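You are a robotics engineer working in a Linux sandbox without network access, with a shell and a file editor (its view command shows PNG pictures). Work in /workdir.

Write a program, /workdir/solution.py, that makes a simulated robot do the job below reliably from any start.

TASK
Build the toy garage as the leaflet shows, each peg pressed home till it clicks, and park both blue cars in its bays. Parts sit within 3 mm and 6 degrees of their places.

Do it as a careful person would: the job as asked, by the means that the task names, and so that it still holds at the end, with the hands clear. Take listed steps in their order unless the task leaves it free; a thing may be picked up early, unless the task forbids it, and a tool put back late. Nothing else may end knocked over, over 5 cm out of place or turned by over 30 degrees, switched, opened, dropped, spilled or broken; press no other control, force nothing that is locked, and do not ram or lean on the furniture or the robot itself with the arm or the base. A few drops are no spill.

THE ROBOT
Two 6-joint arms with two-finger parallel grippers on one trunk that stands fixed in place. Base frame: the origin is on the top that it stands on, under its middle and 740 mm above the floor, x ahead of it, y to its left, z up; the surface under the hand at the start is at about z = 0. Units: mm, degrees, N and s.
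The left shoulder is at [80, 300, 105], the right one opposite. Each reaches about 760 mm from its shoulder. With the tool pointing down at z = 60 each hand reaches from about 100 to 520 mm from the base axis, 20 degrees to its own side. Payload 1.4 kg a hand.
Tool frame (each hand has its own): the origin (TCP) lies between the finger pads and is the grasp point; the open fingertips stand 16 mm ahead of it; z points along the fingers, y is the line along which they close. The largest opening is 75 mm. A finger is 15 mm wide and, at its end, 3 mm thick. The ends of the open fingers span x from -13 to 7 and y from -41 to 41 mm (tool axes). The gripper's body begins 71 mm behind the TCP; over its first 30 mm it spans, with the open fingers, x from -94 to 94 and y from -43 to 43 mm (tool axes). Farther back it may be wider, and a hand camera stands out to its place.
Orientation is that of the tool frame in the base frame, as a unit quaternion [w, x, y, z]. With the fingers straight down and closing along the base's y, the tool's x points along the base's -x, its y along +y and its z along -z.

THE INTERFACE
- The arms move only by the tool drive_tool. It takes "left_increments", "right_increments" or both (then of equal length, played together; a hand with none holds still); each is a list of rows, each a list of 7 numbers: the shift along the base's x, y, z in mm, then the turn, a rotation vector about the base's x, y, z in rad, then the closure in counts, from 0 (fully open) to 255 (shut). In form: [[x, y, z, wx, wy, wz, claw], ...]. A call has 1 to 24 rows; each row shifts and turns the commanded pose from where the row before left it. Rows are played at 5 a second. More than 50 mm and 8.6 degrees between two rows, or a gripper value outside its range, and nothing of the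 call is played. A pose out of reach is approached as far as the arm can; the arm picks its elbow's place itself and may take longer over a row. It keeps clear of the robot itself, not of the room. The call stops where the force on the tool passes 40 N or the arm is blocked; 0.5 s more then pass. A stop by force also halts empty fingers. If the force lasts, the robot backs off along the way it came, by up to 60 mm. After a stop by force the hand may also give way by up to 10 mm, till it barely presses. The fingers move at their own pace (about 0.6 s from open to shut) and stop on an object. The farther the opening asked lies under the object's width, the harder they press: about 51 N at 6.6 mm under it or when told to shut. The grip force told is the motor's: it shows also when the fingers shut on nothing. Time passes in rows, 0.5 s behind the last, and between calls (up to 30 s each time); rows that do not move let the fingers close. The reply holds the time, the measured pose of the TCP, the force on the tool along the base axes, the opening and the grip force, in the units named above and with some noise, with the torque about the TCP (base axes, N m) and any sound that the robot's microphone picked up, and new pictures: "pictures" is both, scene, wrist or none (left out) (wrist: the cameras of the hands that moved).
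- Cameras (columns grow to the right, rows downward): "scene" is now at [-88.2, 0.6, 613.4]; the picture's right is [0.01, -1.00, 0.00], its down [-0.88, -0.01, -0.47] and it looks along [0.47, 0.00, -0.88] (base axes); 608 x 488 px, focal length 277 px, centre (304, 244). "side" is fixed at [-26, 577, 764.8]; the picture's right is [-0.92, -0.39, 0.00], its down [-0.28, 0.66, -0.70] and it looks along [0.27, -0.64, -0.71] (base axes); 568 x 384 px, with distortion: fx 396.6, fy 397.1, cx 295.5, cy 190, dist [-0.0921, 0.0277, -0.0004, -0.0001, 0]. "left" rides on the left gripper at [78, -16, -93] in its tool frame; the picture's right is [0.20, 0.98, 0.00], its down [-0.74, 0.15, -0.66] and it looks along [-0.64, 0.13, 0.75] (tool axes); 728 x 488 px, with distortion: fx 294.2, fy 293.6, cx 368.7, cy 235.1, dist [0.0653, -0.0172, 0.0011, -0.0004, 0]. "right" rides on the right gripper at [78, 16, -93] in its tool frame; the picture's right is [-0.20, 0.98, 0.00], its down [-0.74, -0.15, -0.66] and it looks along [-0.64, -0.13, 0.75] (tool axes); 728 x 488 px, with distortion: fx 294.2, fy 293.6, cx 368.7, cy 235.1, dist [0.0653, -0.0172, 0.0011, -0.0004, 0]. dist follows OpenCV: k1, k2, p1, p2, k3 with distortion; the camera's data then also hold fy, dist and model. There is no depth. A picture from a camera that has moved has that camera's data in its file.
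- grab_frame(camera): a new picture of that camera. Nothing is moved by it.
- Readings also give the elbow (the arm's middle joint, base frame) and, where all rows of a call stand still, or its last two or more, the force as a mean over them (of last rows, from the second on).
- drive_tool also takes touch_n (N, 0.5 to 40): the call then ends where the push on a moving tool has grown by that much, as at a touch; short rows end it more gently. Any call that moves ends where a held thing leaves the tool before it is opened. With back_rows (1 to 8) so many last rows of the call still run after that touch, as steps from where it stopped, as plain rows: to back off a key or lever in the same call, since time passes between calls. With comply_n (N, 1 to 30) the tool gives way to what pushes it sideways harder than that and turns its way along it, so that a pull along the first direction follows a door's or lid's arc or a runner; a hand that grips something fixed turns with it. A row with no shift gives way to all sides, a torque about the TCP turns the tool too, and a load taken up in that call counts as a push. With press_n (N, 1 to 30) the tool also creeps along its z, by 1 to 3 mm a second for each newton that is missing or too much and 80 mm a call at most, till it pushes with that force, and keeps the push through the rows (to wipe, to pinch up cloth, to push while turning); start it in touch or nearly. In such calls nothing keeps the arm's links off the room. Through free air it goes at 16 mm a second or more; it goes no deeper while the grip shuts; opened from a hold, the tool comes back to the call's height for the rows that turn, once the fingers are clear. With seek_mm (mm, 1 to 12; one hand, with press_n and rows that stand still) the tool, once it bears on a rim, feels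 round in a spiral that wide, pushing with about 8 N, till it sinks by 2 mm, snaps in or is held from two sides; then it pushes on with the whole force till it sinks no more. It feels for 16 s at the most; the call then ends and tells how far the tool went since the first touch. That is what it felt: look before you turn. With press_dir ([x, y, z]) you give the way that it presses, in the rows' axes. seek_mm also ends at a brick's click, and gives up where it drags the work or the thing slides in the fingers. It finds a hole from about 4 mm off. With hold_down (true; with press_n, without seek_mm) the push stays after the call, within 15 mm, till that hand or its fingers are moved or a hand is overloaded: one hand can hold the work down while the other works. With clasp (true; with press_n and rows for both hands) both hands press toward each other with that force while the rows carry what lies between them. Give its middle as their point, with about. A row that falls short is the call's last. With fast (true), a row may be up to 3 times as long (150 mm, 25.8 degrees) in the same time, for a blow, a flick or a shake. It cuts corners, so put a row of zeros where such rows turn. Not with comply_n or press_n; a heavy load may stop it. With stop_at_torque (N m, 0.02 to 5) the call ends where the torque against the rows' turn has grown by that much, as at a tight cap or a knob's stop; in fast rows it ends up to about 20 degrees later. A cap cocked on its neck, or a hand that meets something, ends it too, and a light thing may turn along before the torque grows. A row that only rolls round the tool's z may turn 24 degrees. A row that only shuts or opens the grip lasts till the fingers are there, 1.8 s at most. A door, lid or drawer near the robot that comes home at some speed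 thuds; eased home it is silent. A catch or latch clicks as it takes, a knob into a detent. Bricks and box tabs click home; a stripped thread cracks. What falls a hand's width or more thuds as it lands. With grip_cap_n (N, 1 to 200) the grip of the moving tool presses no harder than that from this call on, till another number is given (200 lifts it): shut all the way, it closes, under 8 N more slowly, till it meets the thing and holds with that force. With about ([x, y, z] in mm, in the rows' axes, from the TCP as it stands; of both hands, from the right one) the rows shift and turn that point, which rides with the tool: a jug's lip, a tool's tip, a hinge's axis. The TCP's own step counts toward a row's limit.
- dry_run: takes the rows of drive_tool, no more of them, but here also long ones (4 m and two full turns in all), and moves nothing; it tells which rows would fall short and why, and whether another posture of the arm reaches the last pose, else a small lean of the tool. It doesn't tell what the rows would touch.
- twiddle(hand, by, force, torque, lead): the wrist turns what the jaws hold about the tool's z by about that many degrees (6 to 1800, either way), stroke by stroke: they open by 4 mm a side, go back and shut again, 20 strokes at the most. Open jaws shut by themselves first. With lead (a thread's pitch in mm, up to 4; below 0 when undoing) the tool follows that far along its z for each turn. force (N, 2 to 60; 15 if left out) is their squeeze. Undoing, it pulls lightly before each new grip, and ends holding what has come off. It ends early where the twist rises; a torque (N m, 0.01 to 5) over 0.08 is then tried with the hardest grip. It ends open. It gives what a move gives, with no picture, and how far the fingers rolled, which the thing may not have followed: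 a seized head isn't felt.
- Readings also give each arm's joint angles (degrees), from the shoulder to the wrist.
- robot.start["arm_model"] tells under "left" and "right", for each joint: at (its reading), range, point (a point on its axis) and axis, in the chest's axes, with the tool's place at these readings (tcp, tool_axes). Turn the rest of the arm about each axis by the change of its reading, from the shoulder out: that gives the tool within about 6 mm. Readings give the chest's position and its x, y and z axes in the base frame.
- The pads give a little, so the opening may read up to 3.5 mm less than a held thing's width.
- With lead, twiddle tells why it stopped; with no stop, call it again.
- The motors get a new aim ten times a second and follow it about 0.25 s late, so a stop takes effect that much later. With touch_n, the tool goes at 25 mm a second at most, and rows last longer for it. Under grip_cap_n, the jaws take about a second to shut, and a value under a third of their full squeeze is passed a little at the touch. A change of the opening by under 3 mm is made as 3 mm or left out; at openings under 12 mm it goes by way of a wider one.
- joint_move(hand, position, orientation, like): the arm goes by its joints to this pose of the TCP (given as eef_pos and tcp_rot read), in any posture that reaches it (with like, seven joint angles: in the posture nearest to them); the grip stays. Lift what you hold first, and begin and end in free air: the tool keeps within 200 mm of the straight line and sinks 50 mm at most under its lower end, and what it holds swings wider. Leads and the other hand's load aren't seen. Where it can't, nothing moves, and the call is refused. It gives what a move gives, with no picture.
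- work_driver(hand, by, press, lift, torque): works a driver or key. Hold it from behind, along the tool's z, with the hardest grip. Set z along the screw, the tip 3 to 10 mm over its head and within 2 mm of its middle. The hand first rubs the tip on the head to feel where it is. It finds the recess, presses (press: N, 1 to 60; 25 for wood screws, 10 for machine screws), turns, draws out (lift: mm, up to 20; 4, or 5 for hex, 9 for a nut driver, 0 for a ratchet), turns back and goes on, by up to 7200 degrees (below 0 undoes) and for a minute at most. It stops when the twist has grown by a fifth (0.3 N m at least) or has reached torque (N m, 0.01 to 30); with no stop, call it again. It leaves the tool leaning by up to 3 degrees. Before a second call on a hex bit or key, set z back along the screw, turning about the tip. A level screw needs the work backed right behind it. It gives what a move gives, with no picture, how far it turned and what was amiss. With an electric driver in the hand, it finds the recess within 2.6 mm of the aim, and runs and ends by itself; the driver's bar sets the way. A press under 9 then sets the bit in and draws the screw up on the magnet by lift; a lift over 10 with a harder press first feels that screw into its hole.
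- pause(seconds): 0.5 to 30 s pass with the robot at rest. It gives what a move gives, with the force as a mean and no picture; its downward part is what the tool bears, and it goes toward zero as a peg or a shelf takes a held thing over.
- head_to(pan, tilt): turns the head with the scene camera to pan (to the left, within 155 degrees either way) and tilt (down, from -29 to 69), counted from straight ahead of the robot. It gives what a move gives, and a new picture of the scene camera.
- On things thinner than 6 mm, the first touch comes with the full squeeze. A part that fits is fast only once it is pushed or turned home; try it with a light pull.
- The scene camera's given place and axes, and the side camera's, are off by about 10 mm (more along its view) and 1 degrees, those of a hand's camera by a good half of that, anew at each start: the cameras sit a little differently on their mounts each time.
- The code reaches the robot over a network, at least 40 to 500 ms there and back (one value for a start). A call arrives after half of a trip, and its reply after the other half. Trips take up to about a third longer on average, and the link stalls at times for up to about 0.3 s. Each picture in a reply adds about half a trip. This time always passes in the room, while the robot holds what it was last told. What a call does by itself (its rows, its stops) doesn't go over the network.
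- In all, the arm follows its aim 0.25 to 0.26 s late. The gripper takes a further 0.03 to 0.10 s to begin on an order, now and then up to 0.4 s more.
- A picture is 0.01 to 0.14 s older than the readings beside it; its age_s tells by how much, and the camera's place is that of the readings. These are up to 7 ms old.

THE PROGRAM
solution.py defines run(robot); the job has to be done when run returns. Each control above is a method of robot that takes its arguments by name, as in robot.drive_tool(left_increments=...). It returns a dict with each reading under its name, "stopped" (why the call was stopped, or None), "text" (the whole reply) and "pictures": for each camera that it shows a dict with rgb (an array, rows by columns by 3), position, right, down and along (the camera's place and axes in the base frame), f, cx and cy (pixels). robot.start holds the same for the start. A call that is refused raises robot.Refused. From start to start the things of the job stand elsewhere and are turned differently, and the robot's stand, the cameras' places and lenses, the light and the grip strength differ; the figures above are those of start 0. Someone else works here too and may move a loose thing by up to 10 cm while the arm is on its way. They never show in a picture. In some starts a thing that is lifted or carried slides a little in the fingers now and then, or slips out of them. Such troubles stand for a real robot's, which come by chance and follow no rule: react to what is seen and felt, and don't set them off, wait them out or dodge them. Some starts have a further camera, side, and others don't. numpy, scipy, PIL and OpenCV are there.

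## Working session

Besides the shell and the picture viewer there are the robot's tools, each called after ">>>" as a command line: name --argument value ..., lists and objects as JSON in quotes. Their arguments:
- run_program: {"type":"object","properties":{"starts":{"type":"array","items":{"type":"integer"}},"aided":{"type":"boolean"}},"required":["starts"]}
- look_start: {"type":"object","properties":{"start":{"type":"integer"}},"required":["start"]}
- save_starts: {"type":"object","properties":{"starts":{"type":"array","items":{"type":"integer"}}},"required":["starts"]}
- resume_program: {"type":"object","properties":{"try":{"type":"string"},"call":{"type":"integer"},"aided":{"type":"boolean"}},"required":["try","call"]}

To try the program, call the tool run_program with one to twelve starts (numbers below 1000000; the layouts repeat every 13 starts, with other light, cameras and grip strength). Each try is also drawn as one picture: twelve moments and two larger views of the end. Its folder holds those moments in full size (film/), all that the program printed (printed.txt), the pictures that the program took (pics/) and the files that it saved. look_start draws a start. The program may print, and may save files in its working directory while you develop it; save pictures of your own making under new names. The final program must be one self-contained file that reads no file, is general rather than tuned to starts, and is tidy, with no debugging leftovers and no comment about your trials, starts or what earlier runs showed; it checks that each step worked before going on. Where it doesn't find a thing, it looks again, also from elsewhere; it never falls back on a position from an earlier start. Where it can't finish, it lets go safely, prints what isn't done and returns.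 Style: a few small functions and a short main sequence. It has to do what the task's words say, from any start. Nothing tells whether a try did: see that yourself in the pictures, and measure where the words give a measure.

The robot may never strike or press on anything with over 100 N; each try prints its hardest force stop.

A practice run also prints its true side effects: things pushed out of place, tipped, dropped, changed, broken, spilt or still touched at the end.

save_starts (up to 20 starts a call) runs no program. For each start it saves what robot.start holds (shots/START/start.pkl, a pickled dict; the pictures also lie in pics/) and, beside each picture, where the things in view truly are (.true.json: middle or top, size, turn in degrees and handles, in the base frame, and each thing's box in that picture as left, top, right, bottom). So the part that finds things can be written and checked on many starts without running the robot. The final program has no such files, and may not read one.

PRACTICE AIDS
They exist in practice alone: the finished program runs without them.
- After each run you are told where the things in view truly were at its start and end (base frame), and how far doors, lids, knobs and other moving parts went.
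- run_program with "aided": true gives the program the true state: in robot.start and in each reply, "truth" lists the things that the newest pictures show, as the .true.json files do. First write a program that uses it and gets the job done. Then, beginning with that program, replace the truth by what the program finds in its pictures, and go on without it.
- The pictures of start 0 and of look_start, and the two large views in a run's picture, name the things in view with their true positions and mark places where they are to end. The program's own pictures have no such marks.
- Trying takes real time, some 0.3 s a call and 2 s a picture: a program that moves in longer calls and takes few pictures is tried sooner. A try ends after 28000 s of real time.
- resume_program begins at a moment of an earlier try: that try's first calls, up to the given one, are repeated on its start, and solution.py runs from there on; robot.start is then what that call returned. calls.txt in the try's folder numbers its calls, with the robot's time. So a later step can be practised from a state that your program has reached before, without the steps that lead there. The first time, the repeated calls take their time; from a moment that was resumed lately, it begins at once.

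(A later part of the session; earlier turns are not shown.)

```bash
cd /workdir; wc -l src/*.py; ls dev tmp | head -120
```

```text
    86 src/a_geom.py
   203 src/b_parts.py
   208 src/c_arm.py
   272 src/d_view.py
   159 src/e_find.py
   167 src/f_room.py
   157 src/g_plan.py
   180 src/h_survey.py
   425 src/i_skills.py
    87 src/j_main.py
  1944 total
dev:
__pycache__
brief.sh
cam.py
core.py
drv.py
dv.py
full.py
geo.py
kin.py
models.py
moved.py
pecks.py
plan.py
plot.py
q1.py
q2.py
q3.py
q4.py
seg.sh
sim.py
t1.py
t10.py
t11.py
t12.py
t13.py
t14.py
t15.py
t16.py
t17.py
t18.py
t19.py
t2.py
t20.py
t21.py
t22.py
t3.py
t30.py
t31.py
t32.py
t33.py
t34.py
t35.py
t36.py
t37.py
t38.py
t4.py
t5.py
t6.py
t7.py
t8.py
t9.py
t_a.py
t_b.py
t_c.py
t_d.py
t_e.py
t_f.py
t_g.py
t_h.py
t_i.py
u1.py
u10.py
u11.py
u2.py
u3.py
u4.py
u5.py
u6.py
u7.py
u8.py
u9.py
w1.py
w2.py
w3.py
why.py

tmp:
a.png
a.py
a.txt
b.txt
b0.pkl
b1.pkl
b11.pkl
b12.pkl
b2.pkl
b3.pkl
b4.pkl
b5.pkl
b6.pkl
b7.pkl
b8.pkl
b9.pkl
bv.pkl
cal.pkl
cal2.pkl
dry.npy
e1.py
e2.py
e3.py
ed.py
f1.txt
f2.txt
fing.pkl
k.py
l.png
leaf.png
looks023.pkl
m.jpg
m.png
m0.png
m1.png
m11.png
m12.png
m2.png
m3.png
m4.png
m5.png
m6.png
```

```bash
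cd /workdir; cat src/a_geom.py src/b_parts.py src/c_arm.py
```

```text
"""Builds the toy garage as its leaflet shows, with two soft arms and their hand cameras."""
import copy

import cv2
import numpy as np
from scipy.spatial import ConvexHull
from scipy.spatial.transform import Rotation

X, Y, Z = 0, 1, 2
EYE = np.eye(4)


def dbg(*a): print(*a, flush=True)  #dbg
def dbg_drive(*a): pass  #dbg
def dbg_view(*a): pass  #dbg
def dbg_load(*a): pass  #dbg
def dbg_mark(*a): pass  #dbg
def dbg_state(*a): pass  #dbg
class Trouble(Exception):
    """A step did not work out."""


# ---------------------------------------------------------------- poses (4 x 4, mm and degrees, also in stacks)

def shift(x, y=0.0, z=0.0):
    pose = np.tile(EYE, np.broadcast(x, y, z).shape + (1, 1))
    pose[..., X, 3], pose[..., Y, 3], pose[..., Z, 3] = x, y, z
    return pose


def turn(axis, degrees):
    angle, i, j = np.radians(degrees), (axis + 1) % 3, (axis + 2) % 3
    pose = np.tile(EYE, np.shape(angle) + (1, 1))
    pose[..., i, i] = pose[..., j, j] = np.cos(angle)
    pose[..., j, i], pose[..., i, j] = np.sin(angle), -np.sin(angle)
    return pose


def twist(six):
    """The pose given by a shift and a rotation vector."""
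    six = np.asarray(six, float)
    pose = shift(six[..., 0], six[..., 1], six[..., 2])
    pose[..., :3, :3] = Rotation.from_rotvec(np.radians(six[..., 3:])).as_matrix()
    return pose


def rotvec(pose):
    return np.degrees(Rotation.from_matrix(pose[..., :3, :3]).as_rotvec())


def inv(pose):
    return np.linalg.inv(pose)


def apply(pose, points):
    points = np.asarray(points, float)
    moved = np.atleast_2d(points) @ np.swapaxes(pose[..., :3, :3], -1, -2) + pose[..., None, :3, 3]
    return moved[..., 0, :] if points.ndim == 1 else moved


def norm(vectors):
    return np.linalg.norm(vectors, axis=-1)


def unit(vectors):
    return vectors / (norm(vectors)[..., None] + 1e-12)


def adjoint(pose):
    """Maps a small twist in the axes of a pose to the same motion about the origin (turn in rad)."""
    rot, rad = pose[:3, :3], np.radians(1)
    return np.block([[rot, np.cross(pose[:3, 3], rot.T).T * rad], [np.zeros((3, 3)), rot * rad]])


def between(start, end, shares):
    """Poses on the straight way from start to end."""
    poses = twist(np.outer(shares, np.r_[0, 0, 0, rotvec(end @ inv(start))])) @ start
    poses[:, :3, 3] = start[:3, 3] + np.outer(shares, end[:3, 3] - start[:3, 3])
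    return poses


def raised(pose, height):
    return shift(0, 0, height) @ pose


def six(M): return np.r_[M[:3,3],rotvec(M)]  #dbg
# ---------------------------------------------------------------- the kit, as convex solids (origin: middle of the foot)

RED, ORANGE, YELLOW, GREEN, BLUE, BROWN, LIGHT, SLATE, DARK, GREY = range(10)
SIGHTS = unit(np.array([(np.cos(2.4 * k), np.sin(2.4 * k), np.tan(np.arcsin(k / 80))) for k in range(-79, 80)]))


def block(length, width, low, high, x=0, y=0):
    return [(x + i * length / 2, y + j * width / 2, z) for i in (-1, 1) for j in (-1, 1) for z in (low, high)]


def lathe(profile, x=0, y=0):
    return [(x + r * np.cos(a), y + r * np.sin(a), z) for r, z in profile for a in np.arange(16) * np.pi / 8]


def prism(side, width, y=0):
    return [(x, y + j * width / 2, z) for x, z in side for j in (-1, 1)]


def peg(length, width, low, high, x, y):
    return block(length, width, low, high - 2, x, y) + block(length - 2.2, width - 2.2, low, high, x, y), GREY, 0


def paint(length, width, z, x, y, colour=LIGHT):
    return block(length, width, z, z + 0.1, x, y), colour, 0


class Solids:
    """A union of convex bodies."""

    def __init__(self, bodies):
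        planes = [np.unique(ConvexHull(body).equations.round(5) + 0.0, axis=0) for body in bodies]
        self.first = np.cumsum([0] + [len(p) for p in planes[:-1]])
        self.planes = np.concatenate(planes).astype(np.float32)

    def distance(self, points):
        """How far the points lie outside, or less."""
        heights = points.astype(np.float32) @ self.planes[:, :3].T + self.planes[:, 3]
        return np.maximum.reduceat(heights, self.first, axis=-1).min(-1)

    def hides(self, points, eye):
        rate = (points - eye) @ self.planes[:, :3].T
        share = -(self.planes[:, :3] @ eye + self.planes[:, 3] + 0.05) / np.where(abs(rate) < 1e-9, 1e-9, rate)
        enters = np.maximum.reduceat(np.where(rate < 0, share, -9), self.first, axis=1)
        leaves = np.minimum.reduceat(np.where(rate < 0, 9, share), self.first, axis=1)
        return ((enters < leaves) & (enters < 0.999) & (leaves > 0)).any(1)


def edge_samples(corners, step):
    """Points along the edges of a convex body: place, direction and the two faces' normals."""
    hull, samples, walked = ConvexHull(corners), [], step / 2
    for i, neighbours in enumerate(hull.neighbors):
        for j in neighbours[neighbours > i]:
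            faces = hull.equations[[i, j], :3]
            if faces[0] @ faces[1] < 0.9999:
                a, b = hull.points[np.intersect1d(hull.simplices[i], hull.simplices[j])]
                length = norm(b - a)
                for s in np.arange(walked % step, length, step):
                    if length < 4 or 0.8 < s < length - 0.8:
                        samples.append([a + (b - a) * s / length, (b - a) / length, *faces])
                walked -= length
    return np.reshape(samples, (-1, 4, 3))


class Shape:
    """One kind of part.

    bodies: (corners, colour, radius of the edges); symmetry: turns about z that leave it as it is;
    rests: directions that can point down; key: a point within its first body;
    grips: (point, closing direction, width, cost); depths: (how far beyond the TCP that point may lie, cost);
    socket: where it takes its peg; step: spacing of the edge samples.
    """

    def __init__(self, name, bodies, key, grips=(), depths=((3, 0),), socket=(0, 0, 0), symmetry=1, rests=(), step=2.0):
        self.name, self.key, self.grips, self.depths, self.socket = name, np.array(key, float), grips, depths, socket
        self.turns = turn(Z, np.arange(symmetry) * 360 / symmetry)
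        thick = [np.ptp(corners, axis=0).min() > 0.2 for corners, _, _ in bodies]
        solid = [body for body, is_thick in zip(bodies, thick) if is_thick]
        self.solids = Solids([corners for corners, _, _ in solid])
        self.corners = np.concatenate([corners for corners, _, _ in solid])
        low, high = self.corners.min(0), self.corners.max(0)
        self.size, self.centre, self.tint = high - low, (low + high) / 2, bodies[0][1]
        self.radius = norm(self.corners - self.centre).max()
        self.box = np.array(block(*self.size[:2], 0, high[Z]))
        self.rests = [self.resting(down) for down in [(0, 0, -1), *rests]]
        samples = [edge_samples(b[0], step if is_thick else 2.5 * step) for b, is_thick in zip(bodies, thick)]
        body = np.repeat(np.arange(len(bodies)), [len(s) for s in samples])
        samples = np.concatenate(samples)
        keep = np.random.default_rng(0).permutation(np.flatnonzero(self.solids.distance(samples[:, 0]) > -0.2))
        self.points, self.along, self.face1, self.face2 = samples[keep].transpose(1, 0, 2)
        self.colour, self.bevel = (np.array([b[k] for b in bodies])[body[keep]] for k in (1, 2))
        self.painted = ~np.array(thick)[body[keep]]
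        self.outward = unit(self.face1 + self.face2)
        self.seam = np.zeros(len(keep), bool)
        for corners, colour, _ in solid:
            self.seam |= (self.colour == colour) & (Solids([corners]).distance(self.points + self.outward * 0.5) < 0.1)
        self.depth = np.array([min(w for w in np.ptp(b[0], axis=0) if w > 0.2) / 2 for b in bodies])[body[keep]]
        self.middles, self.tints = np.array([np.mean(b[0], 0) for b in bodies]), np.array([b[1] for b in bodies])
        self.stakes = np.array([np.ptp(b[0], axis=0)[:2].min() for b in bodies[1:]] + [0])[np.arange(len(bodies)) - 1]
        self.outlines = np.array([self.outline(sight) for sight in SIGHTS])

    def outline(self, sight):
        """The samples at which a colour ends, seen from that direction."""
        k = np.flatnonzero((self.face1 @ sight * (self.face2 @ sight) < 0) & ~self.seam & (self.colour != GREY))[:240]
        return np.resize(k[~self.solids.hides(self.points[k], self.centre + 1000 * sight)], 160)

    def resting(self, down):
        """The pose in which it rests on z = 0 with that direction down, its key point over the origin."""
        down = unit(np.array(down, float))
        axis = unit(np.cross(down, [0, 0, -1])) if abs(down[Z]) < 1 - 1e-6 else np.array([1, 0, 0])
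        pose = twist(np.r_[0, 0, 0, axis * np.degrees(np.arccos(-down[Z]))])
        key = apply(pose, self.key)
        return shift(-key[X], -key[Y], -apply(pose, self.corners)[:, Z].min()) @ pose


BOTH = (-1, 1)
ALONG, ACROSS, UPRIGHT = np.eye(3)
TIP = (11, 0.8)
WEDGE = [(-60.3, 0), (60.3, 0), (60.3, 5.7), (-60.3, 82)]
WHEEL = [(6.5 * np.cos(a), 6.5 + 6.5 * np.sin(a)) for a in np.arange(16) * np.pi / 8]
BASE_PEGS = [*[peg(10, 10, 14, 24, x, 68 * s) for x in (-122, 0) for s in BOTH],
             peg(11, 5, 14, 23, -85, 0), peg(11, 5, 14, 23, -37, 0), peg(24, 10, 14, 23, 45.4, 0)]
DECK_PEGS = [peg(5, 11, 6, 15, -62, 0), *[peg(7, 7, 6, 15, -62, 41 * s) for s in BOTH],
             *[peg(30, 3.5, 6, 14, 0, 73 * s) for s in BOTH]]

BASE = Shape('base', [(block(280, 170, 0, 14), SLATE, 1.5), paint(123.5, 34.4, 14, -69.7, 0), *BASE_PEGS,
                      *[paint(17.2, 3.7, 14, 29.45 * k - 120.3, 52.8 * s) for k in range(9) for s in BOTH]],
             key=(80, 0, 12), step=4)
DECK = Shape('deck', [(block(150, 164, 0, 6), GREEN, 1), (block(56, 10, 6, 21.7), LIGHT, 1), *DECK_PEGS,
                      *[(lathe([(4.7, 6), (4.7, 6.1)], 61 * i, 68 * j), GREY, 0) for i in BOTH for j in BOTH],
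                      *[paint(76, 1.4, 6, 0, 34 * i + 20.4 * j) for i in BOTH for j in BOTH],
                      *[paint(1.4, 42, 6, 37.65 * j, 34 * i) for i in BOTH for j in BOTH]],
             key=(52, 0, 5), grips=[((x, 0, 15), ACROSS, 10, abs(x) / 15) for x in (-18, 0, 18)], depths=[(10, 0)], step=4)
RAMP = Shape('ramp', [(prism([*WEDGE[:2], (60.3, 1), (-60.3, 75.5)], 47.6), ORANGE, 0),
                      *[(prism(WEDGE, 3, 22.5 * s), ORANGE, 0) for s in BOTH]],
             key=(-25, 0, 25), socket=(-30.7, 0, 0), depths=[(3, 0), (10, 0.3)], step=3,
             grips=[*[((x, 0, z), ACROSS, 48, cost) for x, z, cost in ((-30, 35, 0), (-45, 58, 0.5), (-18, 42, 0.2), (-3, 32, 0.5))],
                    *[((15, y, 16.5), unit(np.array([0.278, 0, 0.96])), 42, 1) for y in (-6, 6)]],
             rests=[(0, 1, 0), (0, -1, 0), (-1, 0, 0), (76.3, 0, 120.6)])
PILLAR = Shape('pillar', [(block(18, 18, 0, 70), RED, 1), (lathe([(3.8, 70), (3.8, 80.6), (3.1, 82)]), RED, 0)],
               key=(0, 0, 35), grips=[((0, 0, z), way, 18, 0) for z in (20, 54) for way in (ALONG, ACROSS)],
               depths=[(3, 0), TIP], symmetry=4, rests=[(0, 1, 0)])
PUMP = Shape('pump', [(block(22.8, 15.9, 39, 45), RED, 1.8), (block(22, 15, 0, 39), LIGHT, 1.5),
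                      *[(block(3, 3.9, 14, 32, 12.1 * s), DARK, 1.2) for s in BOTH],
                      *[(block(14, 0.1, 24.8, 34, 0, 7.55 * s), DARK, 0) for s in BOTH]],
             key=(0, 0, 42), depths=[(3, 0), TIP, (16, 2.5)], symmetry=2,
             grips=[((0, 0, 31), ACROSS, 16, 0), ((0, 0, 11), ACROSS, 15, 0.3), ((0, 0, 41), ALONG, 23, 0.5),
                    ((0, 0, 6), ALONG, 22, 0.3), ((0, 0, 23), ALONG, 27, 1), ((0, 0, 22.5), UPRIGHT, 45, 1)],
             rests=[(0, 1, -0.01), (1, 0, -0.17), (0, 0, 1)], step=1.5)
LAMP = Shape('lamp', [(block(13.8, 13.8, 0, 18), DARK, 0.7), (lathe([(3.8, 18), (2.9, 52.4)]), DARK, 0),
                      (lathe([(4.1, 52.4), (7.55, 57.6), (7.55, 63.5), (3.1, 67.5)]), LIGHT, 0)],
             key=(0, 0, 9), depths=[(9, 0), (12, 0.3)], symmetry=4, rests=[(0, 1, -0.01)], step=1.5,
             grips=[((0, 0, z), way, width, cost) for z, width, cost in ((12, 14, 0), (60, 15, 3)) for way in (ALONG, ACROSS)])
SIGN = Shape('sign', [(block(4, 28, 35.2, 63), BLUE, 0.8), (block(13, 19, 0, 15.7), BLUE, 0.8),
                      (block(3.6, 5.8, 15.7, 35.2), GREY, 0)],
             key=(0, 10, 49), depths=[(9, 0), (12.5, 0.3)], symmetry=2, rests=[(1, 0, 0.095), (0, 1, -0.13)], step=1.5,
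             grips=[((0, 0, 10.5), ALONG, 13, 0), ((0, 0, 10.5), ACROSS, 19, 0.3), ((0, 0, 50), ALONG, 4, 1),
                    ((0, 0, 50), ACROSS, 28, 2)])
RAIL = Shape('railing', [(block(40, 9, 0, 11), YELLOW, 0.5), (block(90, 8.6, 19.2, 24), YELLOW, 0.5),
                         *[(block(6, 8.6, 11, 19.2, 14 * s), YELLOW, 0.5) for s in BOTH],
                         *[(block(6, 8.6, 0, 19.2, 42.1 * s), YELLOW, 0.5) for s in BOTH]],
             key=(0, 0, 5.5), depths=[(3, 0), (9, 0), (13, 0.5)], symmetry=2, rests=[(0, 1, 0), (0, 0, 1)],
             grips=[((0, 0, 14), ACROSS, 9, 0), *[((x, 0, 15), ACROSS, 9, 1) for x in (-40, 40)],
                    *[((x, 0, 12), UPRIGHT, 24, 0.5) for x in (-42, -14, 14, 42)]])
CAR = Shape('car', [(prism([(-33, 4), (33, 4), (33, 17), (-13.8, 17.4), (-33, 14)], 29.3), BLUE, 2),
                    (prism([(-11, 17), (25, 17), (13, 25), (-4, 25)], 23.8), DARK, 1),
                    (block(19, 25.2, 25, 26, 4.4), YELLOW, 0.4),
                    *[(prism([(x + 20.1 * i, z) for x, z in WHEEL], 4, 14 * j), DARK, 0.5) for i in BOTH for j in BOTH]],
            key=(-22, 0, 11), depths=[(8, 0), (14, 1)], rests=[(0, 1, 0), (0, -1, 0), (0, 0, 1)],
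            grips=[((0, 0, 11), ACROSS, 30, 0), *[((x, 0, 10), ACROSS, 32, 1) for x in (-21, 21)], ((4, 0, 15), UPRIGHT, 26, 2)])


def tray(length, width):
    return Shape('tray', [(block(length - 6, width - 6, 0, 1), BROWN, 0),
                          *[(block(3, width - 6, 0, 10.5, s * (length - 3) / 2), BROWN, 1) for s in BOTH],
                          *[(block(length - 6, 3, 0, 10.5, 0, s * (width - 3) / 2), BROWN, 1) for s in BOTH]],
                 key=(0, 0, 0.5), step=10)


TRAYS = [tray(312, 254), tray(312, 220)]


class Part:
    """A thing whose place is given in the frame of its carrier: the table (None), an arm's tool or the base."""

    def __init__(self, shape, place):
        self.shape, self.place, self.carrier, self.source = shape, place, None, place

    def attach(self, carrier):
        self.place, self.carrier = inv(carrier.pose) @ self.pose if carrier else self.pose, carrier

    @property
    def pose(self):
        return self.carrier.pose @ self.place if self.carrier else self.place

    @property
    def centre(self):
        return apply(self.pose, self.shape.centre)

    @property
    def lowest(self):
        return apply(self.pose, self.shape.corners)[:, Z].min()


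# ---------------------------------------------------------------- the arms

JOINT_AXES = (Z, Y, Y, Y, Z, X)
LINKS = [EYE, shift(20, 0, 105), shift(0, 0, 264) @ turn(Y, -90), shift(245, 0, 60), shift(74), EYE]
FLANGE = shift(166.3, 0, -44) @ turn(Y, 90)
JOINT_LOW, JOINT_HIGH = np.array([[-145, -85, 28, -85, -84, -114], [145, 112, 170, 85, 84, 114]])
LEAN = 20
BACKLASH = np.array([0.15, 0, 0, 0, 0, 0.1])
FRICTION = np.array([0.33, 0.3, 0.27, 0.6, 0.67, 0.58])  # how far a joint without load rests behind its command
JERK = np.array([0.11, 0.15, 0.15, 0.18, 0.12, 0.12])  # how far a small step of a joint may go amiss
TOUCH = 4.5  # a force that tells of contact
STIFFNESS = np.array([80e3, 80e3, 80e3, 10e3, 10e3, 10e3])  # N mm per rad
JOINT_SETS = np.arange(64)[:, None] >> np.arange(6) & 1
CAMERA_TURN = {1: (-34.34, -27.99, 74.71), -1: (-29.5, -36.21, 96.8)}


def chain(root, q):
    """The frames of the six joints and of the tool."""
    frames = [root]
    for k, (link, axis) in enumerate(zip(LINKS, JOINT_AXES)):
        frames.append(frames[-1] @ link @ turn(axis, q[..., k]))
    return frames[1:] + [frames[-1] @ FLANGE]


def unchain(root, tool):
    """The joint angles for a pose of the tool; NaN where the arm is too short."""
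    tool = inv(root) @ tool
    x, z = tool[..., :3, X], tool[..., :3, Z]
    wrist = tool[..., :3, 3] - 44 * x - 166.3 * z
    swing = np.arctan2(wrist[..., Y], wrist[..., X])
    cos, sin = np.cos(swing), np.sin(swing)
    sideways = np.arcsin(np.clip(cos * z[..., Y] - sin * z[..., X], -1, 1))
    pitch = np.arctan2(-z[..., Z], cos * z[..., X] + sin * z[..., Y])
    out, up = norm(wrist[..., :2]) - 20 - 74 * np.cos(pitch), wrist[..., Z] - 105 + 74 * np.sin(pitch)
    forearm = np.hypot(245, 60)
    bend = (out ** 2 + up ** 2 - 264 ** 2 - forearm ** 2) / (2 * 264 * forearm)
    bend = np.arccos(np.where(abs(bend) <= 1, bend, np.nan))
    shoulder = np.arctan2(out, up) - np.arctan2(forearm * np.sin(bend), 264 + forearm * np.cos(bend))
    elbow = bend + np.arctan2(60, 245)
    across = np.stack([-sin * np.cos(pitch), cos * np.cos(pitch), 0 * pitch], -1)
    upward = np.stack([cos * np.sin(pitch), sin * np.sin(pitch), np.cos(pitch)], -1)
    roll = np.arctan2((np.cross(upward, z) * x).sum(-1), -(upward * x).sum(-1))
    return np.degrees(np.stack([swing, shoulder, elbow, pitch + np.pi / 2 - shoulder - elbow, sideways, roll], -1))


def slack_of(q):
    """Degrees left to the nearest joint limit; negative where there is no such posture."""
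    return np.nan_to_num(np.minimum(q - JOINT_LOW, JOINT_HIGH - q), nan=-99).min(-1)


def jacobian(frames, point):
    """The shift of a point on the tool and the tool's turn, per degree of each joint (joints in rows)."""
    axes = np.stack([frame[..., :3, axis] for frame, axis in zip(frames, JOINT_AXES)], -2)
    levers = point[..., None, :] - np.stack([frame[..., :3, 3] for frame in frames[:6]], -2)
    return np.concatenate([np.radians(np.cross(axes, levers)), axes], -1)


def strain(frames, point, force):
    """How far each joint's command has to lead, so that the point pushes with that force."""
    return np.degrees(np.degrees(jacobian(frames, point)[..., :3] @ force) / STIFFNESS)


class Arm:
    """One arm. Joint angles are those it reads; poses are true ones, as far as its errors are known.

    errors: the twist of its foot, the offsets of its joints and the twist of its camera about the TCP;
    drift: a further correction, which holds only near the present posture.
    """

    def __init__(self, robot, name, side):
        self.robot, self.name, self.side = robot, name, side
        self.foot = shift(60, 300 * side, 0)
        self.mount = twist([78, -16 * side, -93, *CAMERA_TURN[side]])
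        self.errors, self.drift, self.sag, self.rubbing = np.zeros(18), EYE, np.zeros(6), FRICTION
        self.claw, self.heard, self.lagging = 0, '', None
        self.load, self.grasp, self.leeway = None, EYE, 75
        self.take(robot.start)
        self.aim = self.q

    def take(self, reply):
        """Notes the readings of a reply."""
        a, s = reply[self.name + '_joint angles'], -self.side
        pose = chain(self.foot, np.array([s * a[0], a[1], a[3], a[4], s * (90 - a[5]), s * a[6]]))[-1]
        told = shift(*reply[self.name + '_eef_pos'])
        told[:3, :3] = Rotation.from_quat(np.roll(reply[self.name + '_tcp_rot'], -1)).as_matrix()
        told[:3, :3] = between(pose, told, [0.5])[0, :3, :3]
        self.q = unchain(self.foot, told)
        self.lagging = np.clip(self.q if self.lagging is None else self.lagging, self.q - BACKLASH, self.q + BACKLASH)
        self.gap, self.force = reply[self.name + '_gripper_width'], np.array(reply[self.name + '_ft_force'])
        self.picture = reply['pictures'].get(self.name)

    def frames(self, q):
        return chain(self.drift @ self.foot @ twist(self.errors[:6]), q + self.errors[6:12])

    def solve(self, tool, most_lean=0):
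        """The joint angles for a pose. Where the wrist cannot bend so far, the tool leans out by up to so many degrees."""
        root, lean = self.drift @ self.foot @ twist(self.errors[:6]), 0
        q = unchain(root, tool) - self.errors[6:12]
        for _ in range(3 if np.any(most_lean) else 0):
            lean = np.clip(lean + 0.7 * np.nan_to_num(q[..., 3] - JOINT_HIGH[3] + 1), 0, most_lean)
            swing, leaning = turn(Z, np.nan_to_num(q[..., 0])), tool.copy()
            leaning[..., :3, :3] = (swing @ turn(Y, -lean) @ inv(swing) @ tool)[..., :3, :3]
            q = unchain(root, leaning) - self.errors[6:12]
        return q

    @property
    def pose(self):
        return self.frames(self.lagging)[-1]

    @property
    def camera(self):
        """The camera's pose in the tool's frame."""
        return twist(self.errors[12:]) @ self.mount

    def friction(self, q):
        """How far each joint rests behind its command; the arm's own weight adds to it."""
        frames = chain(self.foot, q)
        return self.rubbing + abs(strain(frames, apply(frames[3], (30, 0, 0)), 28 * UPRIGHT)) * [0, 0.12, 0.12, 0.12, 0, 0]

    def spaced(self, postures, pace):
        """The way through the postures, in steps of at most pace mm; a low pace also keeps the joints slow."""
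        way = [postures[0]]
        for q in postures[1:]:
            poses = chain(self.foot, np.linspace(way[-1], q, 9))[-1]
            far = norm(np.diff(poses[:, :3, 3], axis=0)).max() / pace
            turned = norm(rotvec(poses[1:] @ inv(poses[:-1]))).max() / min(7.5, pace / 4)
            count = int(max(8 * far, 8 * turned, abs(q - way[-1]).max() / (pace / 10) ** 2))
            way += list(np.linspace(way[-1], q, count + 2)[1:])
        return np.array(way)

    def drive(self, aims=(), still=1, **options):
        """Takes the command through these joint angles, then rests for some rows."""
        way = self.spaced([self.aim, *np.clip(np.reshape(aims, (-1, 6)), JOINT_LOW - 2.7, JOINT_HIGH + 2.7)], 45)
        way = np.r_[way, np.tile(way[-1], (still, 1))]
        poses = chain(self.foot, way)[-1]
        steps = np.c_[np.diff(poses[:, :3, 3], axis=0), np.radians(rotvec(poses[1:] @ inv(poses[:-1])))]
        for k in range(0, len(steps), 24):
            rows = {self.name + '_increments': [[*map(float, step), int(self.claw)] for step in steps[k:k + 24]]}
            try:
                if np.ptp(way[k:k + 25], axis=0).max() > 3 and 'fall short' in self.robot.dry_run(**rows)['text']:
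                    raise Trouble(f'the {self.name} arm cannot go that way')
                reply = self.robot.drive_tool(**rows, **options)
            except self.robot.Refused as refusal:
                raise Trouble(f'the {self.name} arm refuses: {refusal}')
            self.take(reply)
            self.heard += reply.get('heard', '')
            dbg_drive(self, rows, options, reply)  #dbg
            self.aim = self.q if reply['stopped'] else way[:k + 25][-1]
            if reply['stopped']:
                raise Trouble(f'the {self.name} arm was stopped: {reply["stopped"]}')

    def learn(self, heading):
        """Notes how far the joints that have just run this way rest behind their command."""
        if norm(self.force) < TOUCH:
            surprise = abs(heading) * (self.aim - self.q - self.sag - heading * self.friction(self.q))
            self.sag = self.sag + 0.4 * surprise
            self.rubbing = np.clip(self.rubbing + 0.08 * heading * surprise, FRICTION - 0.3, FRICTION + 0.5)

    def follow(self, postures, pace):
        """Moves through the postures, each joint's command leading by what its friction and load take."""
        way = self.spaced([self.lagging, *postures], pace)
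        heading = np.clip(np.diff(way, axis=0) / 0.05, -1, 1)
        self.drive(way[1:] + self.sag + heading * (self.friction(way[1:]) + BACKLASH), 2)
        self.learn(heading[-1] * (abs(way[-1] - way[-5:][0]) > 0.5))

    def line(self, tool, must=True):
        """Moves straight to a pose, or, unless it must get there, as far toward it as the joints allow."""
        count = int(norm(tool[:3, 3] - self.pose[:3, 3]) / 8) + 1
        way = self.solve(between(self.pose, tool, np.arange(1, count + 1) / count), LEAN)
        way = way[np.minimum.accumulate(slack_of(way)) > -3]
        if must and len(way) < count:
            raise Trouble(f'the {self.name} arm cannot reach so far')
        if len(way):
            self.follow(way, 12)

    def settle(self, tool, point, allowed, slant=(0, 0), tries=3):
        """Works off what friction has left of a move, by those joints that spoil least when they jerk.

        allowed: how far the point (given in the tool's frame) and the turn may be off, along the world's axes;
        slant: the shift along x and y that may go with each mm of height.
        """
        gauge = np.diag(1 / np.array(allowed, float))
        gauge[Z, :2] = -np.divide(slant, allowed[:2])
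        for _ in range(tries):
            here = apply(self.pose, point)
            miss = np.r_[apply(tool, point) - here, rotvec(tool @ inv(self.pose))] @ gauge
            slopes = jacobian(self.frames(self.lagging), here) @ gauge * JOINT_SETS[..., None]
            steps = np.linalg.solve(slopes @ slopes.swapaxes(1, 2) + 0.02 * np.eye(6), (slopes @ miss)[..., None])[..., 0]
            jerks = JERK * [1, 1, max(1, (75 / self.q[2]) ** 2), 1, 1, 1]
            left = ((miss - (steps[:, None] @ slopes)[:, 0]) ** 2).sum(1) + (slopes ** 2).sum(2) @ jerks ** 2
            if left[0] < max(1, left.min() + 0.3) or norm(self.force) > TOUCH:
                break
            step = steps[left.argmin()]
            heading = np.sign(step)
            step = step + (self.lagging - self.q + heading * BACKLASH) * abs(heading)
            lead, before = self.aim - self.q - self.sag, self.q
            taut = self.q + self.sag + heading * np.maximum(self.friction(self.q), heading * lead)
            self.drive([taut, taut + step / 2, taut + step], 3)
            self.learn(heading * (heading * (self.q - before) > 0.25))

    def relax(self):
        self.drive([self.q + self.sag])

    def open(self, gap):
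        self.claw = np.clip(round(255 - gap * 3.37), 0, 255)
        self.drive()
```

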